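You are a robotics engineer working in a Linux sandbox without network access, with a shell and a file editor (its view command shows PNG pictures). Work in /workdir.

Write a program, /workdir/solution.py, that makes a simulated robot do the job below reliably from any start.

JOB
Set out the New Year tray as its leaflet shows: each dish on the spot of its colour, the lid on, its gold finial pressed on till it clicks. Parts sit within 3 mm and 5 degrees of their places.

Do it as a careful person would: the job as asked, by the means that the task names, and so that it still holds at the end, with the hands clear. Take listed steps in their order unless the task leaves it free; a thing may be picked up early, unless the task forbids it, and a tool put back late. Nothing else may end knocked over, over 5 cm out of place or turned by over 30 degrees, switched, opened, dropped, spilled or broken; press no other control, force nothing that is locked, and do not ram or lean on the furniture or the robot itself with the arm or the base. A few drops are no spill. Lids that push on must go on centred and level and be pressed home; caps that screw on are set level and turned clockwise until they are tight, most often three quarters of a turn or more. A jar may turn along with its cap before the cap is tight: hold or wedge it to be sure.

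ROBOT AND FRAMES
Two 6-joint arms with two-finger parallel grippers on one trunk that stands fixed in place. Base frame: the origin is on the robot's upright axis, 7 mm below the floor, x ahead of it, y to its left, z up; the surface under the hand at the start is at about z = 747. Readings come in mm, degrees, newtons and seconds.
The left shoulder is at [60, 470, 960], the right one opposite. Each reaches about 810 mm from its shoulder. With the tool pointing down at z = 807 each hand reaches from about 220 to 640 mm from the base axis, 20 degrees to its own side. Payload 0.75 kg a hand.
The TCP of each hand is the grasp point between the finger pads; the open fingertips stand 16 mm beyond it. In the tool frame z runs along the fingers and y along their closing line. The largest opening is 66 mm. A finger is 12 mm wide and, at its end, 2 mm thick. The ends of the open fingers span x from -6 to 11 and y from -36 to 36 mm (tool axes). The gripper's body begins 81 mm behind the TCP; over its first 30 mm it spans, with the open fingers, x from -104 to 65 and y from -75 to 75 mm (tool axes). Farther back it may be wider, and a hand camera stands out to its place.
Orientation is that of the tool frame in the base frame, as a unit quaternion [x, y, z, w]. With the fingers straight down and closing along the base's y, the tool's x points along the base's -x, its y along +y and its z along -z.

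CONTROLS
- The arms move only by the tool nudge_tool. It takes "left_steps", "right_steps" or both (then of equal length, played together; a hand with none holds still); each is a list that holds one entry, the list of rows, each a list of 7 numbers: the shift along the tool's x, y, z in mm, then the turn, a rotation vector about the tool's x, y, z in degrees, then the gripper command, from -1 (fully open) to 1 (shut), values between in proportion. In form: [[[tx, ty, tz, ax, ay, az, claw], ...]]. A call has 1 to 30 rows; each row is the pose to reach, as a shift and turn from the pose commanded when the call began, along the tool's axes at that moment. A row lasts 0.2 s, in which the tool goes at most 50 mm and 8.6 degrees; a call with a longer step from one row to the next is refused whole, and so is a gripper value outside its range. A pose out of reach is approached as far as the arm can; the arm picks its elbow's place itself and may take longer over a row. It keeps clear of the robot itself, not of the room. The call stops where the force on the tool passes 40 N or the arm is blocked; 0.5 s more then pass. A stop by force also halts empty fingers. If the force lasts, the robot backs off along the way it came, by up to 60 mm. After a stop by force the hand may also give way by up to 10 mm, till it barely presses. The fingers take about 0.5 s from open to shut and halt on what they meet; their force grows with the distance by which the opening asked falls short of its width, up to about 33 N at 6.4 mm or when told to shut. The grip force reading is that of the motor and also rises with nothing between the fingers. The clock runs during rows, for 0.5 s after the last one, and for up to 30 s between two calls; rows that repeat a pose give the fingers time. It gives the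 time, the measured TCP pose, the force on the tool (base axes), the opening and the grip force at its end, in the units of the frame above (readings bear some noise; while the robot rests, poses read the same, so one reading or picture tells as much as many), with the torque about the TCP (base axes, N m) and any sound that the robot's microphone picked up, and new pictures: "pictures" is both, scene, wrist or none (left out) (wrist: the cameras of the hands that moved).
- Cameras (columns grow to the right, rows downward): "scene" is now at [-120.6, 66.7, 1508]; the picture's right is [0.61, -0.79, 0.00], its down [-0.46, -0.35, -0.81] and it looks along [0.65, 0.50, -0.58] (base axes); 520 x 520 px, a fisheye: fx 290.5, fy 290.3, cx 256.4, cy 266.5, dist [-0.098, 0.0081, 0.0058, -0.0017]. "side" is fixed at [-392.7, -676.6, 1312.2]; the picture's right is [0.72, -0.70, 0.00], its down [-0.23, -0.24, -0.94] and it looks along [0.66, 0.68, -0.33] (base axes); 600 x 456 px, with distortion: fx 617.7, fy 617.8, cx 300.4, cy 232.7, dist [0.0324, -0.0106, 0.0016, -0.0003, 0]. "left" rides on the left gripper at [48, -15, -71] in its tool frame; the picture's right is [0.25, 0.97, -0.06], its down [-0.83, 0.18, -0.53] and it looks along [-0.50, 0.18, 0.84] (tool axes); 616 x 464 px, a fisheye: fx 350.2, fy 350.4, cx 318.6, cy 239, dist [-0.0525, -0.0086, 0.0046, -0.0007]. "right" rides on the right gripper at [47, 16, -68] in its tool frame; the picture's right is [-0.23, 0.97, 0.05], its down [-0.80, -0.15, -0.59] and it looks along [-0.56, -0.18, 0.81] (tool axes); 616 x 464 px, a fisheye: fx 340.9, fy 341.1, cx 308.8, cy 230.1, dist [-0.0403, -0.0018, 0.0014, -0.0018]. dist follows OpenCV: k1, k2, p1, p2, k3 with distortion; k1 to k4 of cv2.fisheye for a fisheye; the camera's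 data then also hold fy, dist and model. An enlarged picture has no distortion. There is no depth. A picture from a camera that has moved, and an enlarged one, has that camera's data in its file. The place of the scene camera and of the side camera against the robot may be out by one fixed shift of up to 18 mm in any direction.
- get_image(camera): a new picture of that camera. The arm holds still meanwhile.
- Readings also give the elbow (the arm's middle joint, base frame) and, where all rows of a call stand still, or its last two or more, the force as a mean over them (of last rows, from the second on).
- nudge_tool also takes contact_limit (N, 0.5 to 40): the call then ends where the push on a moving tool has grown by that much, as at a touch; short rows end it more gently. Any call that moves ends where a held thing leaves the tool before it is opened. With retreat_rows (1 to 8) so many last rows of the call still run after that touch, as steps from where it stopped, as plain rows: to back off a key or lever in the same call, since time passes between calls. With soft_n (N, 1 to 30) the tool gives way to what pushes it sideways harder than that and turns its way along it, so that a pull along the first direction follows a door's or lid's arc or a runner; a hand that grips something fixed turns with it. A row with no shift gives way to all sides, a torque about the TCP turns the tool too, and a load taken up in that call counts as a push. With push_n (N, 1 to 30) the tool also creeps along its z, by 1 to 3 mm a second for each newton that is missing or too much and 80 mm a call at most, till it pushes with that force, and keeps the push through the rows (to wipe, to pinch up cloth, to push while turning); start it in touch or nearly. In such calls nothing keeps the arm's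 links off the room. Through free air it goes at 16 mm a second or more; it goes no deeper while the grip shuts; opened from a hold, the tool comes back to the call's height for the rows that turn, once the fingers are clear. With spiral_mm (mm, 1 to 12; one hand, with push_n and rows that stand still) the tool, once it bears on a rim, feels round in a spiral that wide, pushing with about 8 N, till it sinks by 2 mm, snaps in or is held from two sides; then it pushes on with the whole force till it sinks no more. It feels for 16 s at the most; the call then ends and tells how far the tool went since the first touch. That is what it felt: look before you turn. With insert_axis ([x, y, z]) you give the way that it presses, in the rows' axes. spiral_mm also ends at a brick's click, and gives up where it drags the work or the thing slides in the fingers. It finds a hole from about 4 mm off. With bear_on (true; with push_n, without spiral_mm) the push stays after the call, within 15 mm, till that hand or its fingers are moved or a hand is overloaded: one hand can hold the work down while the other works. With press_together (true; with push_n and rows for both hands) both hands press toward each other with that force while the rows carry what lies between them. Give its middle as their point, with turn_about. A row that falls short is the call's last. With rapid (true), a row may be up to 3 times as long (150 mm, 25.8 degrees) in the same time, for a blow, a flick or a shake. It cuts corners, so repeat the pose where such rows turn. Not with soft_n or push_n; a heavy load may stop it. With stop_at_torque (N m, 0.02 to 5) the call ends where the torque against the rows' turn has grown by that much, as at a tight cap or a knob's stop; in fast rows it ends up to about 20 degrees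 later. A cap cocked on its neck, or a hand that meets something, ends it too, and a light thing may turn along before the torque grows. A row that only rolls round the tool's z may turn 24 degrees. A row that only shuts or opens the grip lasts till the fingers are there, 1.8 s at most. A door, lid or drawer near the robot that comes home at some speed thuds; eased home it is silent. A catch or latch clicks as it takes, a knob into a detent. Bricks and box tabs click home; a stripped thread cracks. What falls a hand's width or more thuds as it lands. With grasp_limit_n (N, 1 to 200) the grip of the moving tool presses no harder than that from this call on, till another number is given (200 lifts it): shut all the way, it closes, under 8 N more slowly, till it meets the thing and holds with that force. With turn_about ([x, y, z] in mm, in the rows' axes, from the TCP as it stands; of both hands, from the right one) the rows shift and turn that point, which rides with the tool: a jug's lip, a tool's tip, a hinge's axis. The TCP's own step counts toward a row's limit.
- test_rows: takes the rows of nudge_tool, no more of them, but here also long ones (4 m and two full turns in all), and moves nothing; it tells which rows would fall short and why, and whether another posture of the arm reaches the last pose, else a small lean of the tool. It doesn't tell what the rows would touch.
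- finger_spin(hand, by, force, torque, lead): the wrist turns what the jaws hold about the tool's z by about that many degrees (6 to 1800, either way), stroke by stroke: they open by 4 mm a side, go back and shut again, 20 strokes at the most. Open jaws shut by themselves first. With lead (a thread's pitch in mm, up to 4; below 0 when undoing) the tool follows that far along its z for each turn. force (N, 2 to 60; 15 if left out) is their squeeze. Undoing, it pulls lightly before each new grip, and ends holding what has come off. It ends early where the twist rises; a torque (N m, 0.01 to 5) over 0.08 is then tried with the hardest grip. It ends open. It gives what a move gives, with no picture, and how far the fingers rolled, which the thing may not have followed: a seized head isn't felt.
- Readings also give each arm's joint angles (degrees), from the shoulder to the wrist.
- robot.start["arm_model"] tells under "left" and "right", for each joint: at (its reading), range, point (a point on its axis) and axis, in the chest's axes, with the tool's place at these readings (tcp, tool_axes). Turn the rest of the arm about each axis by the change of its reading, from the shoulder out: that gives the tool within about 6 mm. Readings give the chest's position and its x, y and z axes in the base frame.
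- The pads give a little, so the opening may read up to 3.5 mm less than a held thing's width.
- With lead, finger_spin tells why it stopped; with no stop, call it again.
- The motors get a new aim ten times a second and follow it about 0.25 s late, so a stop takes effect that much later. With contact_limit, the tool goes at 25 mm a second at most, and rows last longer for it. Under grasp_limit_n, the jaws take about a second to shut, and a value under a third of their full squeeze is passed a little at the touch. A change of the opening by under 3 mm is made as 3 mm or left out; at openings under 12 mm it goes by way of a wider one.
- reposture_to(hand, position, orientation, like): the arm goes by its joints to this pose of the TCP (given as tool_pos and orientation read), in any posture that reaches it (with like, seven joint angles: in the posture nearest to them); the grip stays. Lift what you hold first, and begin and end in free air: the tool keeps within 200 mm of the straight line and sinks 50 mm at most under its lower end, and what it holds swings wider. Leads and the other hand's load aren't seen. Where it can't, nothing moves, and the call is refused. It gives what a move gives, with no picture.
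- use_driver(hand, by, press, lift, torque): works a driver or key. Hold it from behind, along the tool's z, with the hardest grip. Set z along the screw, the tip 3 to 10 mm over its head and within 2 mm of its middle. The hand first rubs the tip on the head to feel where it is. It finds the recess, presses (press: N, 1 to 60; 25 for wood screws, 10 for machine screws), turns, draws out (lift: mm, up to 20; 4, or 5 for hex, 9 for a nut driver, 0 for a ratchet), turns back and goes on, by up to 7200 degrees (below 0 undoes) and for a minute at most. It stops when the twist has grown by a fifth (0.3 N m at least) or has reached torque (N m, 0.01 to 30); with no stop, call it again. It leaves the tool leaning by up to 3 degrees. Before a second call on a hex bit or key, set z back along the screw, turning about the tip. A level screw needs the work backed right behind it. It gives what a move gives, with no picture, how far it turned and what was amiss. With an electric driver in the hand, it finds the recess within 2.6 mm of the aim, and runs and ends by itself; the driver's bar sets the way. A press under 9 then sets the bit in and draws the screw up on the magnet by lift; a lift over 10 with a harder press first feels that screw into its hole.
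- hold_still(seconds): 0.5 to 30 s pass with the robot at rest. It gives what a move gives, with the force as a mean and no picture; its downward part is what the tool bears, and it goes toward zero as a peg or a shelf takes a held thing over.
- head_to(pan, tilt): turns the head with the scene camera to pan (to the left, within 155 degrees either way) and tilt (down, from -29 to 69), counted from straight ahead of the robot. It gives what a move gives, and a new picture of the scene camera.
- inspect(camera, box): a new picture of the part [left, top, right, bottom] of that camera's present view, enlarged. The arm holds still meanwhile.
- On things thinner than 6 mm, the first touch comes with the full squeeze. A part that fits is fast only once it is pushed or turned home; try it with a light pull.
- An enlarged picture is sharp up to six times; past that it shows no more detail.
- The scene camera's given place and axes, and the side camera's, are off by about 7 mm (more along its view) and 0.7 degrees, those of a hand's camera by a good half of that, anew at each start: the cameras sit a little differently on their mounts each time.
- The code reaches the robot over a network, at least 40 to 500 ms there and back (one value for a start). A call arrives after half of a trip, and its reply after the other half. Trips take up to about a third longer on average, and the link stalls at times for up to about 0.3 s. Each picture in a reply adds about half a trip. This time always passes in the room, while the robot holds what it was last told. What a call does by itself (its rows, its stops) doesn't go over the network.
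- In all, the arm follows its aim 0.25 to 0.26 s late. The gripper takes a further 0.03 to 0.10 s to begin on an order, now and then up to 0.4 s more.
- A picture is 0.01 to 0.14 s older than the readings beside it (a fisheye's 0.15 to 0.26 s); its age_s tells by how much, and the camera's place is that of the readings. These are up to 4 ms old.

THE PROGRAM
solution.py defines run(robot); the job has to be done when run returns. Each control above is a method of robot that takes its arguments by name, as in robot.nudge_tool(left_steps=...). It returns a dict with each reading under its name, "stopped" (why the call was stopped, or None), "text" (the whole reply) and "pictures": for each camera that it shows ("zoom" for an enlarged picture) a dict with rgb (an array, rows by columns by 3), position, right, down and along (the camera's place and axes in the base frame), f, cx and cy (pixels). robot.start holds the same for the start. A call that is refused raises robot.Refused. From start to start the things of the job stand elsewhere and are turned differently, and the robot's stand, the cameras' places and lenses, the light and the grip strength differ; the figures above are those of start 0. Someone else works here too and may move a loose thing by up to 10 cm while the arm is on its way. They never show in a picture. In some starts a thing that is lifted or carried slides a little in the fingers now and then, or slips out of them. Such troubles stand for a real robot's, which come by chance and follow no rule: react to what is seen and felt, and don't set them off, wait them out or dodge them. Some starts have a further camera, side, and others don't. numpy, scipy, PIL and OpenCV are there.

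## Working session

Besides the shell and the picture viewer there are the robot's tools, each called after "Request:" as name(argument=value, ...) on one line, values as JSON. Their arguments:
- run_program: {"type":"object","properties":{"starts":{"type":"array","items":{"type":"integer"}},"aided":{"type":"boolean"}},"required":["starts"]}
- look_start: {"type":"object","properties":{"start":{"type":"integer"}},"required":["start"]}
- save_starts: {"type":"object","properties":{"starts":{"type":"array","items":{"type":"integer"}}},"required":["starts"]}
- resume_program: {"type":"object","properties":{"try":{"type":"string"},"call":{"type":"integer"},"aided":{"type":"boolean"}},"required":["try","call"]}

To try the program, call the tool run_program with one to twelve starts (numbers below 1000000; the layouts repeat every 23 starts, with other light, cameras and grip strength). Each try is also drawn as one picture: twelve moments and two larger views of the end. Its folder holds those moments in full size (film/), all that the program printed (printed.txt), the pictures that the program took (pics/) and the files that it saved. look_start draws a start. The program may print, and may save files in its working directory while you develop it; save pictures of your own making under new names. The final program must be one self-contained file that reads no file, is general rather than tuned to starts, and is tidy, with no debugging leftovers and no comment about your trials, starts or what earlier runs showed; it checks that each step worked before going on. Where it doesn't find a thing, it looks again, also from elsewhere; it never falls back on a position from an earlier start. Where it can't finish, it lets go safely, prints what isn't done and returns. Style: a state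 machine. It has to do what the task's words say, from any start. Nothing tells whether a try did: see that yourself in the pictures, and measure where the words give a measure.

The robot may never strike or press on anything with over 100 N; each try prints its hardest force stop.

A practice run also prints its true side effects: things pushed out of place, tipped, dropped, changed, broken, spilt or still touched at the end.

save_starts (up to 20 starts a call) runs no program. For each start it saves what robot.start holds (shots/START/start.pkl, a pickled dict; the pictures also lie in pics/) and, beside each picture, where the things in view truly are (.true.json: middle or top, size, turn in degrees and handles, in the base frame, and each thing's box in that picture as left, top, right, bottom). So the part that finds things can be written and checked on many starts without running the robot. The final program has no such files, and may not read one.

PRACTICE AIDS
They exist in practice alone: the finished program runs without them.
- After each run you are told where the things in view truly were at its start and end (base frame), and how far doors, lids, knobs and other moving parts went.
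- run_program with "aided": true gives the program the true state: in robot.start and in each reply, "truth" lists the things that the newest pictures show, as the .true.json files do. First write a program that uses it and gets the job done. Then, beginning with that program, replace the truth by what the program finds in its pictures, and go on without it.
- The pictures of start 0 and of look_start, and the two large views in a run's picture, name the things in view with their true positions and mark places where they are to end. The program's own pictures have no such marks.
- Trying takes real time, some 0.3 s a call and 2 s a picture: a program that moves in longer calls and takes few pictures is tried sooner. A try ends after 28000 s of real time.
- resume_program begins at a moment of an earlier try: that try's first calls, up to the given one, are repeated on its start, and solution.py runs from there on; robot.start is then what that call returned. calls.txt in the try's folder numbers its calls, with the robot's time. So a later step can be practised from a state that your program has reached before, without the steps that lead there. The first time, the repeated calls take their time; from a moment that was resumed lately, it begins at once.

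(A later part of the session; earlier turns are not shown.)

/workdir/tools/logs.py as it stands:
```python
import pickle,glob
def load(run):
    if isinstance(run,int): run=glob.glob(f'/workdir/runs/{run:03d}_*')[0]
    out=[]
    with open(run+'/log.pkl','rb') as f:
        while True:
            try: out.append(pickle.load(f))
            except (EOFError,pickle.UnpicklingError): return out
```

```bash
cd /workdir && cat src/d_arm.py src/f_eyes.py
```

```text
# ---------------------------------------------------------------- arms

FULL_OPENING = 66.0
ROW_TURN = 7.0
RUN_UP = 14.0


class Linkage:
    """Kinematics of an arm. Joints: azimuth, shoulder, elbow bend, roll, wrist bend, spin."""

    AXES = (2, 1, 1, 2, 1, 2)

    def __init__(self, model, chest):
        real = [k for k, (low, high) in enumerate(model["range"]) if high > low]
        points = moved(chest, np.array(model["point"])[real])
        axes = np.array(model["axis"])[real] @ chest[:3, :3].T
        rotation = Rotation.from_matrix(np.transpose(model["tool_axes"])).as_matrix()
        tool = chest @ pose(model["tcp"], rotation)
        self.shoulder = points[1]
        self.upper = norm(points[2] - points[1])
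        self.fore = norm(points[4] - points[2])
        self.hand = norm(tool[:3, 3] - points[4])
        joints = self.joints(tool)
        signs = np.sign((self.jacobian(joints)[3:].T * axes).sum(1))
        ends = joints[:, None] + signs[:, None] * (np.array(model["range"]) - np.array(model["at"])[:, None])[real]
        self.low, self.high = ends.min(1), ends.max(1)
        self.low[[2, 4]] = 8.0, 12.0

    def frames(self, joints):
        frame, result = pose(self.shoulder), []
        for axis, angle, link in zip(self.AXES, joints, (0, self.upper, self.fore, 0, 0, self.hand)):
            result.append(frame)
            rotation = turn(np.eye(3)[axis] * angle)
            frame = frame @ pose(link * rotation[:, 2], rotation)
        return result + [frame]

    def tool(self, joints):
        return self.frames(joints)[-1]

    def jacobian(self, joints):
        """Shift and turn of the tool for one degree of each joint."""
        *frames, tool = self.frames(joints)
        axes = np.array([frame[:3, axis] for frame, axis in zip(frames, self.AXES)])
        levers = tool[:3, 3] - np.array([frame[:3, 3] for frame in frames])
        return np.r_[np.radians(np.cross(axes, levers)).T, axes.T]

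    def joints(self, tools):
        """Elbow-up postures for tool poses; the arm is stretched where they are too far."""
        x, y, z = (tools[..., :3, 3] - self.hand * tools[..., :3, 2] - self.shoulder).T
        cosine = (x * x + y * y + z * z - self.upper ** 2 - self.fore ** 2) / (2 * self.upper * self.fore)
        elbow = np.arccos(np.clip(cosine, -1, 1))
        shoulder = np.arctan2(np.hypot(x, y), z) - np.arctan2(
            self.fore * np.sin(elbow), self.upper + self.fore * np.cos(elbow))
        azimuth = np.arctan2(y, x)
        forearm = (turn(np.multiply.outer(np.degrees(azimuth), UP))
                   @ turn(np.multiply.outer(np.degrees(shoulder + elbow), [0, 1, 0])))
        w = np.einsum("...ki,...kj->ij...", forearm, tools[..., :3, :3])
        wrist = np.arctan2(w[1, 2], w[0, 2]), np.arccos(np.clip(w[2, 2], -1, 1)), np.arctan2(w[2, 1], -w[2, 0])
        return np.degrees([azimuth, shoulder, elbow, *wrist]).T

    def margin(self, joints):
        """Room left to the nearest joint limit; a degree of the shoulder counts most."""
        return (np.minimum(joints - self.low, self.high - joints) * [1, 4, 1, 1, 1, 1.5]).min(-1)

    def loads(self, joints):
        """Rough gravity torque on each joint, with 1 for the shoulder of a stretched arm."""
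        *frames, tool = self.frames(joints)
        shoulder, elbow, wrist = (frames[k][:3, 3] for k in (1, 2, 4))
        weights = ((1, 0.35, (shoulder + elbow) / 2), (2, 0.35, (elbow + wrist) / 2),
                   (5, 0.3, 0.6 * wrist + 0.4 * tool[:3, 3]))
        torques = np.zeros(6)
        for last, weight, place in weights:
            for k in range(1, last + 1):
                lever, axis = place - frames[k][:3, 3], frames[k][:3, self.AXES[k]]
                torques[k] += weight * (lever[0] * axis[1] - lever[1] * axis[0])
        return torques / 400


class Deviation:
    """Learns how far the tool truly lies from its reading, as a Gaussian process over postures."""

    WANDER = spread(1.0, 1.0, 0.35, 0.35)
    PLAY = spread(0.5, 0.4, 0.15, 0.2)
    REACH = np.array([25, 25, 40, 25, 30, 90.0])

    def __init__(self, linkage):
        self.linkage = linkage
        self.sightings = []
        self.recent = np.zeros(6)

    def causes(self, joints):
        """Effect on the tool of joint offsets, sag and a misplaced base, one column for each."""
        jacobian = self.linkage.jacobian(joints)
        lever = self.linkage.tool(joints)[:3, 3] - self.linkage.shoulder
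        base_turn = np.r_[np.radians(np.cross(np.eye(3), lever)).T, np.eye(3)]
        return np.c_[jacobian * [1.0, 1.0, 1.5, 2.5, 2.5, 2.5],
                     jacobian * self.linkage.loads(joints) * [0, 1.0, 2.0, 10, 10, 0],
                     np.eye(6)[:, :3] * 6.0, base_turn * 0.4]

    def kernel(self, these, those):
        gaps = (np.array([s[0] for s in these])[:, None] - np.array([s[0] for s in those])) / self.REACH
        near = np.exp(-0.5 * (gaps ** 2).sum(2))
        return np.vstack([s[1] for s in these]) @ np.vstack([s[1] for s in those]).T + np.kron(near, self.WANDER)

    def covariance(self, sightings):
        result = self.kernel(sightings, sightings)
        for k, sighting in enumerate(sightings):
            result[6 * k:6 * k + 6, 6 * k:6 * k + 6] += self.PLAY + sighting[3]
        return result

    def learn(self, joints, error, doubt):
        """Take in an error that was seen with so much doubt."""
        expected, own = self.at(joints), self.doubt(joints)
        self.sightings = [s for s in self.sightings[-69:] if norm((s[0] - joints) / self.REACH) > 0.12]
        self.sightings.append((joints, self.causes(joints), error, doubt))
        self.precision = inv(self.covariance(self.sightings))
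        self.weights = self.precision @ np.concatenate([s[2] for s in self.sightings])
        self.recent = np.zeros(6)
        self.recent = expected + own @ solve(own + doubt, error - expected) - self.at(joints)

    def at(self, joints):
        if not self.sightings:
            return np.zeros(6)
        fading = np.exp(-0.5 * norm((joints - self.sightings[-1][0]) / self.REACH) ** 2)
        return self.kernel([(joints, self.causes(joints))], self.sightings) @ self.weights + fading * self.recent

    def doubt(self, joints):
        unseen = spread(5, 5, 3, 3)
        if not self.sightings:
            return unseen
        here = [(joints, self.causes(joints))]
        link = self.kernel(here, self.sightings)
        return inv(inv(self.kernel(here, here) - link @ self.precision @ link.T + self.PLAY) + inv(unseen))


class Arm:
    """One arm: keeps track of its commanded pose and makes up for the friction of its joints."""

    PARKED = np.array([0, 0, 70, 0, 110, 0.0])
    LEAST_STEPS = np.array([0.04, 0.08, 0.08, 0.1, 0.1, 0.25])
    # Degrees that each joint gives under one newton metre.
    SOFTNESS = np.array([0.25, 0.2, 0.25, 0.65, 0.65, 0.65])
    # First guess at how far the command leads each joint while that turns back and forward.
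    LAGS = np.array([[-0.14, -1.6, -0.6, -0.15, -0.15, -0.2], [0.14, -0.35, -0.15, 0.15, 0.15, 0.2]])
    LAG_DOUBTS = np.array([0.06, 0.15, 0.1, 0.06, 0.06, 0.1])

    def __init__(self, robot, side):
        start = robot.start
        self.robot, self.side = robot, side
        chest = pose(start["chest position"], np.transpose(start["chest axes"]))
        self.linkage = Linkage(start["arm_model"][side], chest)
        self.deviation = Deviation(self.linkage)
        self.clicks = 0
        self.note(start)
        self.command, self.command_known = self.reading, False
        self.opening, self.lags = FULL_OPENING, self.LAGS.copy()

    def note(self, reply):
        rotation = Rotation.from_quat(reply[self.side + "_orientation"]).as_matrix()
        self.reply, self.reading = reply, pose(reply[self.side + "_tool_pos"], rotation)
        self.gap = reply[self.side + "_finger_gap"]
        self.force = np.array(reply.get(self.side + "_mean force", reply[self.side + "_force"]))
        self.clicks += any(sound in str(reply.get("heard")) for sound in ("snap", "click"))

    @property
    def joints(self):
        return self.linkage.joints(self.reading)

    @property
    def tool(self):
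        """Where the tool truly is, as far as that is known."""
        return nudged(self.reading, self.deviation.at(self.joints))

    def posture(self, tool):
        """The joint readings at which the tool truly has this pose."""
        joints = self.linkage.joints(tool)
        for _ in range(3):
            joints = self.linkage.joints(nudged(tool, -self.deviation.at(joints)))
        return joints

    def play(self, commands, **options):
        """Send commanded poses as rows."""
        claw = 1 - 2 * self.opening / FULL_OPENING
        while commands:
            rows = []
            for command in commands[:30]:
                step = inv(self.command) @ command
                rows.append([*map(float, step[:3, 3]), *map(float, turn_vector(step)), float(claw)])
                if norm(rows[-1][3:6]) > 165:
                    break
            self.note(self.robot.nudge_tool(**{self.side + "_steps": [rows]}, **options))
            self.command, commands = commands[len(rows) - 1], commands[len(rows):]
            if self.reply["stopped"] or "out of reach" in self.reply["text"]:
                self.command, self.command_known = self.at_ease(), False
                raise Setback(f"the {self.side} arm stopped: {self.reply['stopped'] or 'out of reach'}")

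    def regain_command(self):
        """Give the arm, in free air, a commanded pose that is known again."""
        if self.command_known:
            return
        target = self.linkage.tool(np.clip(self.joints, self.linkage.low + 2, self.linkage.high - 2))
        self.note(self.robot.reposture_to(
            hand=self.side, position=target[:3, 3].tolist(),
            orientation=Rotation.from_matrix(target[:3, :3]).as_quat().tolist(),
            like=list(self.reply[self.side + "_joint angles"])))
        self.command, self.command_known = target, not self.reply["stopped"]

    def lag_scale(self, joints):
        """The shoulder's friction grows with its load."""
        return np.array([1, 0.25 + max(self.linkage.loads(joints)[1], 0), 1, 1, 1, 1])

    def lag(self):
        return (self.linkage.joints(self.command) - self.joints) / self.lag_scale(self.joints)

    def follow(self, path, free=True):
        """Move through postures, one for each row, leading each joint by what it will trail."""
        linkage = self.linkage
        lag, anchor, run, commands = self.lag(), self.joints, np.zeros(6), [self.command]
        for joints in path:
            step = joints - anchor
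            moving = abs(step) > self.LEAST_STEPS
            run = np.where(moving, np.where(step * run > 0, run + step, step), run)
            anchor = np.where(moving, joints, anchor)
            usual = np.where(step > 0, self.lags[1], self.lags[0])
            straining = ((lag - usual) * step > 0) & (abs(run) < 0.6)
            lag = np.where(moving & ~straining, usual, lag)
            aim = np.clip(joints + lag * self.lag_scale(joints), linkage.low + 0.5, linkage.high - 0.5)
            last, change = commands[-1], difference(linkage.tool(aim), commands[-1])
            parts = int(max(norm(change[:3]) / 48, norm(change[3:]) / 8.3)) + 1
            commands += [nudged(last, change * (k + 1) / parts) for k in range(parts)]
        self.play(commands[1:] + commands[-1:])
        if free and self.command_known:
            self.learn_lags(run, self.lag() - lag)

    def learn_lags(self, run, excess):
        """Go mainly by the tool's position, which the robot aims for more exactly than its orientation."""
        jacobian = self.linkage.jacobian(self.joints) * self.lag_scale(self.joints)
        weighted = jacobian.T / np.square([0.4, 0.4, 0.4, 0.35, 0.35, 0.35]) @ jacobian
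        change = solve(weighted + np.diag(self.LAG_DOUBTS ** -2), weighted @ excess)
        for k in np.flatnonzero(abs(run) > 0.5):
            self.lags[int(run[k] > 0), k] += 0.6 * np.clip(change[k], -0.4, 0.4)

    def paced(self, postures, stride):
        """One posture for each row on the way through the given ones, with a gentle start and end."""
        postures = np.array([self.joints, *postures])
        tools = [self.linkage.tool(joints) for joints in postures]
        steps = np.array([difference(after, before) for before, after in zip(tools, tools[1:])])
        rows = np.max([norm(steps[:, :3], axis=1) / stride, norm(steps[:, 3:], axis=1) / ROW_TURN,
                       abs(np.diff(postures, axis=0)).max(1) / ROW_TURN], 0)
        rows = np.r_[0, np.cumsum(rows)]
        speeds = np.r_[0.35, 0.7, np.ones(max(int(rows[-1] - 1.1), 0)), 0.7, 0.35] if rows[-1] > 1 else np.ones(2)
        return np.transpose([np.interp(np.cumsum(speeds) / speeds.sum() * rows[-1], rows, angles) for angles in postures.T])

    def line(self, start, end):
        """Postures on the straight line between two true tool poses."""
        change = difference(end, start)
        count = int(max(norm(change[:3]) / 12, norm(change[3:]) / 8)) + 1
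        return [self.posture(nudged(start, change * (k + 1) / count)) for k in range(count)]

    def move(self, tool, stride, free=True):
        self.follow(self.paced(self.line(self.tool, tool), stride), free)

    def travel(self, tool, floor):
        """Take the empty hand to a pose; it swings over with the TCP no lower than the floor."""
        def above(frame):
            return raised(frame, max(floor - frame[2, 3], 0))

        if not self.command_known:
            self.move(above(self.tool), 15)
            self.regain_command()
        swing = np.linspace(self.posture(above(self.tool)), self.posture(above(tool)), 12)
        swing = [self.posture(above(nudged(self.linkage.tool(joints), self.deviation.at(joints)))) for joints in swing]
        self.follow(self.paced(self.line(self.tool, above(self.tool)) + swing + self.line(above(tool), tool), 35))

    def park(self, floor):
        """Hold the hand high, out of the head camera's way."""
        if abs(self.joints - self.PARKED).max() > 5:
            self.travel(nudged(self.linkage.tool(self.PARKED), self.deviation.at(self.PARKED)), floor)

    def settle(self, tool, tolerance, points=FINGERTIP[None]):
        """Go to a pose, and try again until points that ride on the tool are in place.

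        The joints stick and slip over short ways, so each new try takes a run-up from above.
        """
        for attempt in range(5):
            errors = moved(self.tool, points) - moved(tool, points)
            error = max(norm(errors[:, :2], axis=1).max(), abs(errors[:, 2]).max() / 2)
            if error < tolerance * (1 + 0.15 * attempt) or attempt == 4:
                return error
            start = self.tool if errors[:, 2].min() > 4 else raised(tool, RUN_UP)
            self.follow(self.paced(self.line(self.tool, start) + self.line(start, tool), 6))

    def bear_down(self, newtons):
        """Press straight down harder by about this much."""
        torques = -newtons * np.degrees(self.linkage.jacobian(self.joints)[2]) / 1000
        self.play([self.linkage.tool(self.linkage.joints(self.command) + self.SOFTNESS * torques)] * 3)

    def at_ease(self):
        """The commanded pose in which the arm stays where it is and presses on nothing."""
        return self.linkage.tool(self.joints + self.lags.mean(0) * self.lag_scale(self.joints))

    def relax(self):
        self.play([self.at_ease()] * 3)

    def set_opening(self, opening):
        self.opening = opening
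        self.play([self.command] * 3)


# ---------------------------------------------------------------- cameras

DOWN = turn([0, 180, 0])


class Head:
    """The head camera. Its place is corrected once the hand has measured the tray."""

    AIMS = ((10, 50), (28, 42), (-6, 58))

    def __init__(self, robot):
        self.robot, self.aim, self.picture, self.correction = robot, None, None, np.eye(4)

    def turn_to(self, aim):
        if aim != self.aim:
            self.aim, self.picture = aim, self.robot.head_to(pan=aim[0], tilt=aim[1])["pictures"]["scene"]

    def view(self, *regions):
        """Enlarged pictures of regions, each given by points, as one view."""
        camera, pictures = self.correction @ camera_of(self.picture), []
        for points in regions:
            pixels = pixels_of(self.picture, moved(inv(camera), points))
            pixels = np.clip(pixels, 0, np.subtract(self.picture["rgb"].shape[1::-1], 1))
            box = [*map(int, pixels.min(0)), *map(int, pixels.max(0))]
            pictures.append(self.robot.inspect(camera="scene", box=box)["pictures"]["zoom"])
        return joined(pictures, camera)

    def overview(self):
        (near, far), (right, left) = WORK_ZONE
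        middle, breaks = (near + far) / 2, np.linspace(right, left, 4)
        return self.view(*[grid(ahead, (low - 15, high + 15), [TABLE_HEIGHT + 13])
                           for ahead in ((near, middle + 20), (middle - 20, far)) for low, high in zip(breaks, breaks[1:])])


class Hand(Arm):
    """An arm with its camera, whose mounting is measured against the fingertips that it sees."""

    def __init__(self, robot, side):
        super().__init__(robot, side)
        picture = robot.start["pictures"][side]
        self.bracket = inv(self.reading) @ camera_of(picture)
        axes = leverage(self.bracket, np.eye(4)) @ np.kron(np.eye(2), self.bracket[:3, :3])
        fingers = Part("fingers", np.eye(4), 1.0, shape=finger_shape(self.gap))
        fit = hand_view(picture, self.bracket).fit([fingers], axes @ spread(2.5, 4.5, 0.25, 0.25) @ axes.T, tries=200)
        self.mount = inv(fit.frame) @ self.bracket if fit.match > 0.7 else self.bracket

    def look(self):
        picture = self.robot.get_image(camera=self.side)["pictures"][self.side]
        self.reading = camera_of(picture) @ inv(self.bracket)
        view = hand_view(picture, self.mount)
        for piece in finger_pieces(self.gap):
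            view.blank(piece)
        view.camera = self.tool @ self.mount
        return view

    def sight(self, view, group, others, slacks=()):
        """Find a group of parts, and share what is amiss out between their pose and the tool's.

        slacks are further doubts to be tried if the group is not where it was.
        """
        part, joints, tool = group[0], self.joints, self.tool
        lever = leverage(tool, part.frame)
        own = lever @ self.deviation.doubt(joints) @ lever.T
        reach = own + part.doubt + spread(1.5, 1.5, 0.5, 1)
        least = 0.48 if part.kind == "tray" else 0.6
        fit = view.refit(group, [reach + slack for slack in (0, *slacks)], others, least + 0.1)
        if fit.match < least or fit.points < 25 or colour_of(view, part.at(fit.frame)) not in (part.colour, "unseen"):
            return False
        surprise, noise = difference(squared_up(part, fit.frame), part.frame), noise_of(fit)
        doubt = part.doubt
        if surprise @ solve(own + doubt + noise, surprise) > 30:
            displaced = surprise * ([1, 1, 0, 0, 0, 1] if part.kind == "tray" else 1)
            doubt = doubt + np.diag(4 * displaced ** 2)
        gain, back = doubt @ inv(own + doubt + noise), inv(lever)
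        self.deviation.learn(joints, self.deviation.at(joints) - back @ surprise, back @ (doubt + noise) @ back.T)
        shift(group, nudged(part.frame, gain @ surprise))
        part.doubt = doubt - gain @ doubt + spread(0.3, 0, 0, 0.15)
        view.camera = self.tool @ self.mount
        return True

    def grip_on(self, view, part, grip, others):
        """The tool's pose in the frame of the part that it holds, as the camera sees it."""
        tool = self.tool
        part = part.at(tool @ inv(grip))
        axes = leverage(tool @ pose(FINGERTIP - 5 * UP), part.frame) @ np.kron(np.eye(2), tool[:3, :3])
        play, *slides = (axes @ np.diag(np.square(sizes)) @ axes.T for sizes in (
            [0.8, 0.3, 0.7, 0.7, 1.2, 1.2], [3, 0.8, 3, 2, 5, 3], [6, 1, 5, 4, 14, 5]))
        fit = view.refit([part], [play, *slides], others, 0.78)
        if fit.match < 0.45:
            raise Setback(f"the {part} is not to be seen in the fingers")
        surprise, noise = difference(squared_up(part, fit.frame), part.frame), noise_of(fit)
        play = play * max(1, surprise @ solve(play + noise, surprise) / 4)
        return inv(nudged(part.frame, play @ solve(play + noise, surprise))) @ tool

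    def gauge(self, tray):
        """Look at the tray from near and far, which tells its true size and how the arm deviates."""
        offset = (tray.frame[:3, 3] - self.linkage.shoulder) * [1, 1, 0]
        stage, distance = upright(tray.frame[:3, 3], heading(offset)), norm(offset)
        looks = []
        for back, side, height, yaw in ((max(90, distance - 470), 0, 220, 0), (max(10, distance - 560), 0, 100, 0),
                                        (70, 70, 150, -60), (70, -70, 150, 60)):
            self.travel(stage @ upright([-back, side, height], yaw) @ pose(rotation=DOWN), tray.frame[2, 3] + 100)
            view = self.look()
            lever = leverage(self.tool, tray.frame)
            fit = view.fit([tray], spread(12, 8, 1, 2) + lever @ spread(5, 5, 3, 3) @ lever.T, tries=800)
            if fit.match > 0.55:
                looks.append((self.reading, self.joints, inv(fit.frame) @ view.camera))
        if len(looks) < 2:
            raise Setback("the hand camera does not find the tray")

        def errors(x, y, z, yaw, percent):
            """How the arm deviated at each look, if the tray stood there and were so much larger."""
            cameras = [upright([x, y, z], yaw) @ pose(seen[:3, 3] * (1 + percent / 100), seen[:3, :3]) for *_, seen in looks]
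            return np.concatenate([difference(camera @ inv(self.mount), look[0]) for camera, look in zip(cameras, looks)])

        noise, guess = spread(0.4, 0.6, 0.2, 0.1), np.r_[tray.frame[:3, 3], yaw_of(tray.frame), 0]
        slopes = np.transpose([errors(*guess + step) - errors(*guess) for step in np.eye(5)])
        weighted = slopes.T @ inv(self.deviation.covariance([(joints, self.deviation.causes(joints), None, noise)
                                                             for _, joints, _ in looks]))
        found = guess - solve(weighted @ slopes + np.diag(np.array([15, 15, 8, 1, 2]) ** -2.0), weighted @ errors(*guess))
        for (_, joints, _), error in zip(looks, errors(*found).reshape(-1, 6)):
            self.deviation.learn(joints, error, noise)
        return Part("tray", upright(found[:3], found[3]), tray.scale * (1 + found[4] / 100), doubt=spread(0.5, 0, 0, 0.3))


def hand_view(picture, camera):
    return View([picture], camera, 330.0, (-1.25, -0.85), (1.25, 0.8))


def noise_of(fit):
    return 10 * inv(fit.information + 0.01 * np.eye(6))


def squared_up(part, frame):
    """A round part shows no turn about its axis, so it keeps the one that it had."""
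    if part.kind in ("tray", "dish"):
        return frame
    return frame @ upright([0, 0, 0], yaw_of(inv(frame) @ part.frame))
```

```bash
cd /workdir && cat src/g_plan.py src/z_rec.py; cat tools/ev.sh tools/seg.sh tools/big.py tools/ed.py; df -h /workdir | tail -1; ls runs
```

```text
# ---------------------------------------------------------------- planning

# How a kind of part is taken: the width between the fingers, how deep they reach and how far the hand
# leans (each with its cost), how far each finger opens to let go, and how many light pushes may seat it.
Handling = namedtuple("Handling", "width depths leans release pushes")
WALL_LEANS = {0: 0, 13: 0.4, 25: 1.3, 36: 2.8, 46: 4.5, 55: 7.5}
HANDLING = {"dish": Handling(WALL, {10: 0, 7.5: 1}, WALL_LEANS, 2.6, 2),
            "cup": Handling(CUP_WALL, {10: 0}, WALL_LEANS, 2.6, 5),
            "lid": Handling(12, {9.5: 0}, {0: 0, 8: 0.5, 16: 2, 24: 4.5, 34: 12}, 8, 3),
            "finial": Handling(30, {13: 0}, {0: 0, 8: 0.5, 16: 2, 24: 4.5, 36: 12, 50: 20}, 8, 2)}

AMPLE_ROOM = 10.0

# grip is the tool's pose in the part's frame; place is where the part is to stand.
Move = namedtuple("Move", "cost hand part grip place")


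def grip_sites(kind):
    """Points where the fingers can close, each with the direction along their width and a cost."""
    if kind != "dish":
        radius = CUP_RADIUS - CUP_WALL / 2 if kind == "cup" else 0
        return [(radius * bearing(angle), angle + 90, 0) for angle in np.arange(0, 360 if radius else 180, 15.0)]
    corners = inset(DISH_CORNERS, WALL / 2)
    walls = np.roll(corners, -1, 0) - corners
    return [(corners[k] + share * walls[k], heading(walls[k]), cost) for k, share, cost in (
        (2, 0.5, 0), (3, 0.5, 0), (0, 0.48, 0), (5, 0.52, 0), (0, 0.62, 0.8), (5, 0.38, 0.8), (0, 0.34, 0.8), (5, 0.66, 0.8))]


def grips_of(part):
    """The ways to take a part, and what each costs."""
    handling, grips, costs = HANDLING[part.kind], [], []
    leans = sorted({way * lean for lean in handling.leans for way in (-1, 1)})
    for (point, yaw, cost), flip, lean, depth in product(grip_sites(part.kind), (0, 180), leans, handling.depths):
        costs.append(cost + handling.depths[depth] + handling.leans[abs(lean)])
        depth = depth * min(part.scale, 1) - 4 * abs(np.sin(np.radians(lean)))
        grips.append(upright(part.scale * point + (part.height - depth / 2) * UP, yaw + flip)
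                     @ pose(rotation=turn([0, 180 + lean, 0])) @ pose(depth / 2 / np.cos(np.radians(lean)) * UP - FINGERTIP))
    room = room_inside(part, np.array(grips), WALL + 8)
    return np.array(grips)[room > 0], (costs + 0.1 * np.maximum(3 - room, 0) ** 2)[room > 0]


def hand_at(tools, gap):
    return np.einsum("kij,pj->kpi", tools[:, :3, :3], hand_points(gap), optimize=True) + tools[:, None, :3, 3]


def room_inside(part, grips, gap):
    """How near the finger in a dish comes to the walls other than the one that it grips."""
    if part.kind != "dish":
        return np.full(len(grips), AMPLE_ROOM)
    points, walls = hand_at(grips, gap), side_planes(part.scale * inset(DISH_CORNERS, WALL))
    beyond = points @ walls[:, :3].T + walls[:, 3]
    gripped = abs(grips[:, None, :3, 1] @ walls[:, :3].T) > 0.85
    room = np.maximum(-np.where(gripped, -np.inf, beyond).max(2), points[..., 2] - part.height)
    return np.where(np.where(gripped, beyond, -np.inf).max(2) < 0, room, AMPLE_ROOM).min(1)


def room_for(tools, gap, others):
    """How near the hand comes to other things in each of its poses, up to an ample distance."""
    points, room = hand_at(tools, gap), np.full(len(tools), AMPLE_ROOM)
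    owners, numbers = np.nonzero(points[..., 2] < AMPLE_ROOM + max(
        other.frame[2, 3] + other.height for other in others if other.kind != "leaflet"))
    low = points[owners, numbers]
    x, y, z = low.T.copy()
    for other in others:
        if other.kind == "leaflet":
            near = other.clearance(tools[:, :3, 3]) < 170
            room[near] = np.minimum(room[near], other.clearance(points[near]).min(1) - 20)
            continue
        near = z < other.frame[2, 3] + other.height + AMPLE_ROOM
        if other.kind != "board":
            near &= (x - other.frame[0, 3]) ** 2 + (y - other.frame[1, 3]) ** 2 < (other.radius + AMPLE_ROOM) ** 2
        np.minimum.at(room, owners[near], other.clearance(low[near]))
    return room


def reach_costs(hand, tools):
    """How awkward tool poses are for the arm, and the wrist's spin in each."""
    tools = nudged(tools, -hand.deviation.at(hand.linkage.joints(pose(tools[:, :3, 3].mean(0), DOWN))))
    low, high = (hand.linkage.joints(raised(tools, height)) for height in (0, 55))
    margin = np.minimum(hand.linkage.margin(low), hand.linkage.margin(high))
    costs = 3 * (np.maximum(40 - margin, 0) / 28) ** 2 + (low[:, 3] / 45) ** 2 + np.maximum(15 - margin, 0)
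    return np.where(margin > 5, costs, np.inf), low[:, 5]


class Planner:
    """Finds the easiest way to bring one part to its place, if need be by way of a free spot."""

    def __init__(self, table, hands, part, whim):
        """whim varies the costs, so that a way that has failed is not chosen again and again."""
        self.table, self.hands, self.part = table, hands, part
        self.others = table.obstacles(part)
        self.width = HANDLING[part.kind].width * part.scale
        self.grips, self.costs = grips_of(part)
        self.costs += min(whim, 3) * np.random.default_rng(whim).random(len(self.costs))

    def ends(self, hand, frames, taking):
        """Costs and wrist spins, by pose and grip, of taking or leaving the part in these poses."""
        tools = (np.asarray(frames)[:, None] @ self.grips).reshape(-1, 4, 4)
        costs, spins = reach_costs(hand, tools)
        able = np.isfinite(costs)
        if taking:
            room = room_for(tools[able], self.width + 8, self.others)
            costs[able] += np.where(room > 0, 0.15 * np.maximum(5 - room, 0) ** 2, np.inf)
        else:
            room = room_for(tools[able], self.width + 2 * HANDLING[self.part.kind].release, self.others)
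            costs[able] += np.where(room > -5.5, 0.12 * np.maximum(2 - room, 0) ** 2, np.inf)
        return costs.reshape(len(frames), -1), spins.reshape(len(frames), -1)

    def legs(self, starts, goals):
        """The best move for each pair of a start and a goal, by start and goal."""
        totals = []
        for hand in self.hands:
            (taking, before), (leaving, after) = self.ends(hand, starts, True), self.ends(hand, goals, False)
            totals.append(taking[:, None] + leaving + self.costs + ((before[:, None] - after) / 200) ** 2)
        totals = np.concatenate(totals, -1)
        return [[Move(costs.min(), self.hands[costs.argmin() // len(self.grips)], self.part,
                      self.grips[costs.argmin() % len(self.grips)], goal) for costs, goal in zip(row, goals)] for row in totals]

    def goals(self):
        yaws = [0] if self.part.kind == "dish" else range(0, 360, 15)
        return [place @ upright([0, 0, 0], yaw) for place in self.table.free_places(self.part) for yaw in yaws]

    def direct(self):
        return cheapest(self.legs([self.part.frame], self.goals())[0])

    def stopovers(self):
        """Poses on free spots of the board, within both arms' reach if possible, and what the lack of room costs at each."""
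        spots, room = self.table.free_spots(self.part)
        frames, costs = [], []
        while len(spots) and len(frames) < 140:
            stretch = np.max([norm(spots - hand.linkage.shoulder, axis=1) for hand in self.hands], 0)
            best = (np.minimum(room, 16) - 0.08 * stretch).argmax()
            frames += [upright(spots[best], yaw) for yaw in range(0, 360, 30)]
            costs += [0.02 * max(14 - room[best], 0) ** 2] * 12
            far = norm(spots - spots[best], axis=1) > 35
            spots, room = spots[far], room[far]
        return frames, costs

    def indirect(self):
        """The first of two moves, with the cost of both."""
        frames, costs = self.stopovers()
        if not frames:
            return None
        return cheapest(first._replace(cost=first.cost + cheapest(seconds).cost + cost + 3) for first, seconds, cost
                        in zip(self.legs([self.part.frame], frames)[0], self.legs(frames, self.goals()), costs))

    def aside(self, away):
        """A move that only takes the part from where it is, and keeps it away from a pose."""
        frames, costs = self.stopovers()
        if not frames:
            return None
        return cheapest(move._replace(cost=move.cost + cost) for move, cost in zip(self.legs([self.part.frame], frames)[0], costs)
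                        if min(apart(move.place, away), apart(move.place, self.part.frame)) > 100)

    def resting_place(self, hand, grip):
        """The handiest free spot for the part that the hand holds; None if there is none."""
        frames, costs = self.stopovers()
        if not frames:
            return None
        self.grips = grip[None]
        efforts, spins = self.ends(hand, frames, False)
        costs = costs + efforts[:, 0] + ((spins[:, 0] - hand.joints[5]) / 100) ** 2 + apart(np.array(frames), self.part.frame) / 100
        return frames[costs.argmin()] if costs.min() < np.inf else None


def cheapest(moves):
    return min(filter(None, moves), key=lambda move: move.cost, default=None)


def next_move(table, hands, parts, whim):
    """The best move toward getting one of the parts placed; None if there is none."""
    planners = [Planner(table, hands, part, whim) for part in parts]
    move = cheapest(planner.direct() for planner in planners)
    if move.cost > 3.5:
        move = cheapest([move, *(planner.indirect() for planner in planners)])
    if move.cost == np.inf:
        loose = [other for other in table.parts if other not in parts and not table.in_place(other)]
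        nearest = [other for other in loose if apart(other.frame, parts[0].frame) < other.radius + parts[0].radius + 15]
        move = cheapest([move, *(Planner(table, hands, other, whim).aside(parts[0].frame) for other in nearest)])
    return move if move.cost < np.inf else None


def route(hand, part, grip, goal):
    """Poses of a held, level part on its way to the goal, bowed toward the shoulder where reach calls for it."""
    shares = np.linspace(0, 1, 25)
    line = np.linspace(part.frame[:3, 3], goal[:3, 3], len(shares))
    inward = np.sin(np.pi * shares)[:, None] * unit((hand.linkage.shoulder - line) * [1, 1, 0])
    spin = yaw_of(inv(part.frame) @ goal)
    for bow, extra in product((0, 40, 80, -60, 130, 200), (0, -360, 360)):
        frames = upright(line + bow * inward, yaw_of(part.frame) + shares * (spin + extra))
        joints = np.array([hand.posture(frame @ grip) for frame in frames])
        if hand.linkage.margin(joints).min() > 3 and abs(np.diff(joints, axis=0)).max() < 60:
            return frames
    raise Setback(f"there is no way to carry the {part}")


# ======== dev recorder
import pickle as _pk, os as _os
np.set_printoptions(precision=2, suppress=True, linewidth=200)
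_print = print; _tf = open('trace.txt', 'w')
def print(*a):
    _print(*a, file=_tf, flush=True)
    if str(a[0]).startswith(('Error', 'Not done')): _print(*a)
class _Rec:
    def __init__(s, robot):
        s._r = robot; s.start = robot.start; s.Refused = robot.Refused; s.n = 0; s.truth = robot.start.get('truth')
        s._f = open('log.pkl', 'wb'); s._put(('start', {}, robot.start))
    def _put(s, item): _pk.dump(item, s._f); s._f.flush()
    def mark(s, tag, **kw): s._put(('mark', dict(tag=tag, **kw), None))
    def __getattr__(s, name):
        fn = getattr(s._r, name)
        def call(**kw):
            s.n += 1
            try: r = fn(**kw)
            except s.Refused as e:
                s._put((name, kw, str(e))); print('REFUSED', name, e); raise
            s._put((name, kw, r))
            if r.get('truth'): s.truth = r['truth']
            for line in r['text'].split('\n'):
                if name not in ('inspect', 'get_image') and not line.startswith(('time_s', 'left_', 'right_', 'chest', 'head pan', 'left joints', 'right joints')): print('   [%d %s] %s' % (s.n, name, line[:260]))
            return r
        return call
_run = run
def run(robot):
    global REC
    REC = _Rec(robot)
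    try: _run(REC)
    except Exception:
        import traceback; print('Error', traceback.format_exc()[-700:])

def _wrap(cls, name, after=None, before=None):
    fn = getattr(cls, name)
    def call(self, *a, **k):
        pre = before(self, *a, **k) if before else None
        r = fn(self, *a, **k)
        if after: after(self, r, pre, *a, **k)
        return r
    call.__name__ = name; setattr(cls, name, call)
_F = [None]; _f1 = lambda v: ' '.join('%.1f' % x for x in v)
def _fitlog(s, r, pre, parts, doubt, others=(), tries=120):
    _F[0] = r
    if s.focal < 500 and parts[0].kind != 'fingers':
        d = lambda P: [(p.kind, p.frame, p.scale, p.colour) for p in P]
        REC.mark('fit', camera=s.camera, parts=d(parts), others=d(others), doubt=doubt, tries=tries, fit=tuple(r), n=REC.n)
_wrap(View, 'fit', _fitlog)
_wrap(View, 'refit', lambda s, r, pre, parts, doubts, others, enough: r is _F[0] or _fitlog(s, r, pre, parts, doubts[0], others))
_wrap(Hand, 'look', lambda s, r, pre: REC.mark('look', mount=s.mount, gap=s.gap, side=s.side, reading=s.reading, tool=s.tool, n=REC.n))
_wrap(Hand, 'sight', lambda s, r, pre, view, group, *a: print('     #%d sight %s %s m%.2f n%d sur [%s] moved [%s]' % (REC.n, group[0], 'ok' if r else 'FAIL', _F[0].match, _F[0].points, _f1(difference(squared_up(group[0].at(pre), _F[0].frame), pre)), _f1(difference(group[0].frame, pre)))), lambda s, view, group, *a: group[0].frame)
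_wrap(Hand, 'grip_on', lambda s, r, pre, view, part, grip, others: print('     #%d held m%.2f n%d change [%s] gap %.1f' % (REC.n, _F[0].match, _F[0].points, _f1(difference(inv(r) @ grip @ pose(FINGERTIP), pose(FINGERTIP))), s.gap)))
_wrap(Arm, 'settle', lambda s, r, pre, tool, *a: print('     #%d settle %d calls left %.1f [%s]' % (REC.n, REC.n - pre, r, _f1(difference(s.tool, tool)))), lambda s, *a: REC.n)
_wrap(Arm, 'follow', lambda s, r, pre, path, free=True: REC.mark('follow', side=s.side, before=pre, goal=path[-1], rows=len(path), joints=s.joints, command=s.linkage.joints(s.command), lags=s.lags.copy(), free=free, n=REC.n), lambda s, *a, **k: (s.joints, s.linkage.joints(s.command)))
_wrap(Arm, 'bear_down', lambda s, r, pre, n: print('     #%d bear F [%s] at [%s] %s' % (REC.n, _f1(s.force), _f1(s.reading[:3, 3]), s.reply.get('heard'))))
_wrap(Job, 'watch', lambda s, r, pre: print('     #%d OFF [%s]' % (REC.n, _f1(difference(s.part.frame, s.goal)))))
_wrap(Job, 'release', lambda s, r, pre: print('  => %s %s [%s] m%.2f' % (s.part, 'PLACED' if s.placing else 'parked', _f1(difference(inv(s.goal) @ s.part.frame, np.eye(4))), _F[0].match)))
_wrap(Job, 'choose', lambda s, r, pre: r.__name__ == 'approach' and print('  MOVE %s by %s from [%s] to [%s] placing %s lean %.0f site [%s]' % (s.part, s.hand.side, _f1(s.part.frame[:3, 3]), _f1(s.goal[:3, 3]), s.placing, 180 - tilt_of(s.grip), _f1(moved(s.grip, FINGERTIP)))))
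_wrap(Table, 'discover', lambda s, r, pre, v: print('     discover: was missing', dict(pre) if len(pre) < 5 else 'all', 'now', dict(s.missing()), [(str(p), _f1(p.frame[:3, 3]), round(tilt_of(p.frame))) for p in s.parts[11 - sum(pre.values()):]] if len(pre) < 5 else s.scale), lambda s, v: s.missing())
for _n in 'prepare survey search choose approach grasp lift carry lower press release recover give_up finish'.split():
    _wrap(Job, _n, None, lambda s, _n=_n: (REC.mark('state', name=_n, n=REC.n, part=str(s.part)), print('  #%d %s' % (REC.n, _n))))
def _snap(s):
    t = s.table; d = lambda p: p and (p.kind, p.frame, p.scale, p.colour, p.doubt)
    REC.mark('world', n=REC.n, tray=d(t.tray), board=d(t.board), leaflet=d(t.leaflet), parts=[d(p) for p in t.parts], spots=t.spots, order=t.order, level=t.level,
             hands=[{k: v for k, v in vars(h.deviation).items() if k != 'linkage'} for h in s.hands], whim=s.setbacks)
_wrap(Job, 'choose', None, _snap)
#!/bin/sh
for d in /workdir/runs/$1*; do echo "== $(basename $d) moves $(grep -c MOVE $d/trace.txt)"; grep -E "Setback|nudge_tool|reposture|Done|Not done|Cannot|Error|REFUSED" $d/trace.txt | grep -v -E "heard: snap|^Done" | cut -c1-${2:-130} | head -${3:-14}; done
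#!/bin/sh
# seg.sh run a b [exclude]
awk -v a=$2 -v b=$3 '{if(match($0,/[#\[][0-9]+ /)&&RSTART<8){n=substr($0,RSTART+1,RLENGTH-2)+0}} n>=a&&n<=b' /workdir/runs/$1/trace.txt | grep -vE "${4:-zzzz}" | sed 's/^ *//; s/ moved .*//' | cut -c1-${5:-125}
"""large surprises and odd fits in traces"""
import sys,glob,re,numpy as np
for d in sorted(glob.glob('/workdir/runs/'+sys.argv[1]+'*')):
    print('==',d[14:]);state='';k=0
    for l in open(d+'/trace.txt'):
        m=re.match(r'  #\d+ (\w+)$',l.rstrip())
        if m: state=m[1]
        if 'MOVE' in l: part=l.split(' by')[0][7:]+' L'+l.split('lean ')[1].split()[0]
        v=[np.array(x.split(),float) for x in re.findall(r'\[([-\d. ]+)\]',l)]
        if (' sight ' in l and ('FAIL' in l or np.linalg.norm(v[1][:3])>(2 if 'tray' in l else 5))) or (' held m' in l and (np.linalg.norm(v[0][3:])>float(sys.argv[2] if len(sys.argv)>2 else 4) or np.linalg.norm(v[0][:3])>3.5)):
            k+=1
            if k<=12: print(' ',state,part,l.strip()[:100])
def sub(f,a,b):
    s=open('/workdir/src/'+f).read();assert s.count(a)==1,(f,a,s.count(a));open('/workdir/src/'+f,'w').write(s.replace(a,b))
def between(f,a,b,new):
    s=open('/workdir/src/'+f).read();i=s.index(a);j=s.index(b,i);open('/workdir/src/'+f,'w').write(s[:i]+new+s[j:])
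/dev/vda        252G  4.5G   77G   6% /
003_start0
004_start0
005_start0
006_start12
006_start16
006_start19
006_start2
006_start6
007_start19
008_start19
009_start0
010_start0
011_start0
012_start100
012_start102
012_start104
012_start107
012_start109
012_start110
012_start113
012_start118
013_start3
014_start3
015_start0
015_start10
015_start17
015_start19
015_start5
015_start8
016_start0
016_start3
017_start10
017_start19
018_start10
018_start19
019_start0
019_start10
019_start17
019_start19
019_start5
019_start8
```

Request:
run_program(starts=[8], aided=true)

```text
start 8: the program ran to its end; ended at 356 s after 254 calls; force stops 0; side effects: none; picture: runs/020_start8/film.png
truly, at the start (base frame, mm): new year tray middle [525.0, 200.0, 755.0], turned -78.0 degrees; candy cup middle [502.0, -85.0, 761.0], turned 65.0 degrees; peanut roll dish middle [617.0, -108.0, 761.0], turned -154.0 degrees; roast peanut dish middle [488.0, 15.0, 761.0], turned -133.0 degrees; sesame ball dish middle [424.0, -181.0, 761.0], turned -109.0 degrees; green pea dish middle [515.0, -173.0, 761.0], turned -64.0 degrees; peanut roll dish middle [409.0, -67.0, 761.0], turned -134.0 degrees; roast peanut dish middle [692.0, -195.0, 758.0], turned -153.0 degrees; sesame ball dish middle [617.0, 1.0, 761.0], turned -141.0 degrees; green pea dish middle [372.0, 169.0, 761.0], turned -133.0 degrees; window lid middle [556.0, 493.0, 773.0], turned 162.0 degrees; lid finial middle [387.0, 399.0, 759.0], turned -69.0 degrees; new year tray board middle [523.0, 171.0, 738.0], turned -93.0 degrees
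truly, at the end (base frame, mm): new year tray middle [525.0, 200.0, 755.0], turned -78.0 degrees; candy cup middle [525.0, 199.0, 769.0], turned 102.0 degrees; peanut roll dish middle [511.0, 264.0, 769.0], turned 102.0 degrees; roast peanut dish middle [471.0, 235.0, 769.0], turned 147.0 degrees; sesame ball dish middle [424.0, -181.0, 761.0], turned -109.0 degrees; green pea dish middle [515.0, -173.0, 761.0], turned -64.0 degrees; peanut roll dish middle [539.0, 135.0, 769.0], turned -78.0 degrees; roast peanut dish middle [692.0, -195.0, 758.0], turned -153.0 degrees; sesame ball dish middle [617.0, 1.0, 761.0], turned -141.0 degrees; green pea dish middle [372.0, 169.0, 761.0], turned -133.0 degrees; window lid middle [556.0, 493.0, 773.0], turned 162.0 degrees; lid finial middle [387.0, 399.0, 759.0], turned -69.0 degrees
Not done: white dish, blue dish, yellow dish, lid, finial
```

```bash
cd /workdir && tools/ev.sh 020 200 30; grep -E "MOVE|discover" runs/020_start8/trace.txt | cut -c1-220; python tools/big.py 020
```

```text
== 020_start8 moves 6
Setback in choose: the white dish cannot be taken
Setback in choose: the white dish cannot be taken
Setback in choose: the white dish cannot be taken
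Setback in choose: the white dish cannot be taken
Setback in choose: the white dish cannot be taken
Setback in choose: the white dish cannot be taken
Setback in choose: the white dish cannot be taken
Setback in choose: the white dish cannot be taken
Setback in choose: the white dish cannot be taken
Not done: white dish, blue dish, yellow dish, lid, finial
     discover: was missing all now {} 0.9995324477735062
  MOVE cup by right from [496.6 -84.5 745.7] to [370.0 0.0 745.7] placing False lean 0 site [-13.8 -23.8 24.0]
  MOVE cup by left from [370.7 1.5 745.7] to [518.9 200.8 753.7] placing True lean 0 site [-26.6 7.1 24.0]
  MOVE green dish by left from [403.6 -66.8 745.7] to [533.3 136.1 753.7] placing True lean 25 site [30.4 -7.0 25.7]
     discover: was missing {} now {} []
  MOVE green dish by right from [612.6 -107.7 745.7] to [380.0 0.0 745.7] placing False lean 25 site [-6.0 21.1 25.7]
  MOVE green dish by left from [381.7 0.8 745.7] to [504.5 265.6 753.7] placing True lean 0 site [-4.3 -21.8 24.0]
  MOVE white dish by left from [482.5 15.1 745.7] to [462.9 236.4 753.7] placing True lean 13 site [30.3 -7.9 24.9]
     discover: was missing {} now {} []
     discover: was missing {} now {} []
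     discover: was missing {} now {} []
     discover: was missing {} now {} []
     discover: was missing {} now {} []
     discover: was missing {} now {} []
     discover: was missing {} now {} []
     discover: was missing {} now {} []
     discover: was missing {} now {} []
== 020_start8
```

View /workdir/runs/020_start8/film.png

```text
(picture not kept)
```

```bash
cd /workdir && cat tools/dev.py; grep -n "choose" runs/020_start8/trace.txt | tail -12
```

```text
"""dev: loads the sources into this namespace + drawing helpers"""
import sys,glob,time,pickle; sys.path[:0]=['/workdir/tools']
from logs import load; from mont import mont; from truth import things
for _f in sorted(glob.glob('/workdir/src/[a-y]_*.py')): exec(compile(open(_f).read(),_f,'exec'))
np.set_printoptions(precision=2,suppress=True,linewidth=200)
KIND={'candy cup':('cup',''),'green pea dish':('dish','yellow'),'peanut roll dish':('dish','green'),'roast peanut dish':('dish','white'),'sesame ball dish':('dish','blue'),'window lid':('lid',''),'lid finial':('finial',''),'new year tray':('tray','')}
def true_scale(s): return [t for t in things(s) if t['name']=='new year tray'][0]['size'][0]/216
def true_parts(T,S):
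    return [Part(KIND[t['name']][0],upright(np.array(t['centre'])-UP*S*SHAPES[KIND[t['name']][0]].height/2,t['yaw']),S,KIND[t['name']][1]) for t in T if t['name'] in KIND]
def draw(v,groups=(),others=(),k=1,edges=False):
    im=np.clip(v.rgb[...,::-1],0,255).astype(np.uint8);im[v.open==0]=im[v.open==0]//2+np.uint8([60,0,60])
    im=cv2.resize(im,None,fx=k,fy=k,interpolation=cv2.INTER_CUBIC)
    if edges:
        P=v.edges[0].T[np.unique(v.edges[1])]
        for u in (P+.5)*k: cv2.circle(im,(int(u[0]),int(u[1])),0,(255,255,0),-1)
    for g in groups:
        o=v.outline(g,[p for p in others if p not in g])
        if not len(o): continue
        c,s=v.credits((inv(v.camera)@g[0].frame)[None],o,1.)
        for u,cc,ss in zip((v.pixels(moved(g[0].frame,o[:,:3]))+.5)*k,c[0],s[0]):
            if ss: cv2.circle(im,(int(u[0]),int(u[1])),1,(0,255,0) if cc>.5 else (255,0,255),-1)
    return im
def tagged(L,tag): return [(L[i][1],list(L[i+1][2]['pictures'].values())[0]) for i in range(len(L)) if L[i][0]=='mark' and L[i][1]['tag']==tag]
def true_view(run):
    s=int(run.split('start')[1]);L=load(run);P=[p for _,p in tagged(L,'tile')];v=joined(P,camera_of(P[0]));tray=find_tray(v)
    TS=true_scale(s);TP=true_parts(things(s),TS);tr=[p for p in TP if p.kind=='tray'][0]
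    rel=inv(tray.frame)@v.camera;rel[:3,3]*=TS/tray.scale;k=round((yaw_of(tray.frame)-yaw_of(tr.frame))/45);tray=replace(tray,frame=tr.frame@upright([0,0,0],45*k),scale=TS);v.camera=tray.frame@rel
    return s,L,v,tray,TP,k
def fits(run):
    """yield (mark, view, parts, others) for every hand-camera fit in a run"""
    L=load(run) if isinstance(run,str) else run;pic=None;state=None
    for n,k,r in L:
        if n=='get_image': pic=r
        if n!='mark': continue
        if k['tag']=='state': state=k
        if k['tag']=='look': look=k;cache={}
        if k['tag']=='fit':
            def view(k=k,look=look,pic=pic,cache=cache):
                if not cache:
                    v=cache['v']=hand_view(pic['pictures'][look['side']],look['mount'])
                    for p in finger_pieces(look['gap']): v.blank(p)
                cache['v'].camera=k['camera'];return cache['v']
            yield dict(k,state=state['name'],look=look,truth=pic.get('truth'),fit=Fit(*k['fit'])),view,[Part(*p) for p in k['parts']],[Part(*p) for p in k['others']]
def show(run,calls,out='/tmp/a.png',w=690,cols=2,edges=False):
    ims={}
    for k,view,parts,others in fits(run):
        if k['n'] in calls:
            v=view();shift(parts,k['fit'].frame);im=draw(v,[parts],others,edges=edges)
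            if k['n'] in ims: base=draw(v,edges=edges);m=(im!=base).any(2);ims[k['n']][m]=im[m]
            else: ims[k['n']]=im;cv2.putText(im,'%d %s'%(k['n'],k['state']),(5,20),0,.7,(0,255,255),2)
    mont(list(ims.values()),out,cols,w)
def world(run,n):
    """table and arms as they were at the last choose at or before call n"""
    L=load(glob.glob('/workdir/runs/'+run)[0]);w=[k for a,k,r in L if a=='mark' and k['tag']=='world' and k['n']<=n][-1]
    t=Table.__new__(Table);P=lambda p:p and Part(*p);t.tray,t.board,t.leaflet=P(w['tray']),P(w['board']),P(w['leaflet']);t.parts=[P(p) for p in w['parts']];t.spots,t.order,t.level,t.scale=w['spots'],w['order'],w['level'],t.tray.scale
    class R: start=L[0][2]
    H=[Arm(R,s) for s in('left','right')]
    for h,d in zip(H,w['hands']): vars(h.deviation).update(d)
    return t,H
221:  #224 choose
222:Setback in choose: the white dish cannot be taken
226:  #230 choose
227:Setback in choose: the white dish cannot be taken
231:  #236 choose
232:Setback in choose: the white dish cannot be taken
236:  #242 choose
237:Setback in choose: the white dish cannot be taken
241:  #248 choose
242:Setback in choose: the white dish cannot be taken
246:  #254 choose
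247:Setback in choose: the white dish cannot be taken
```

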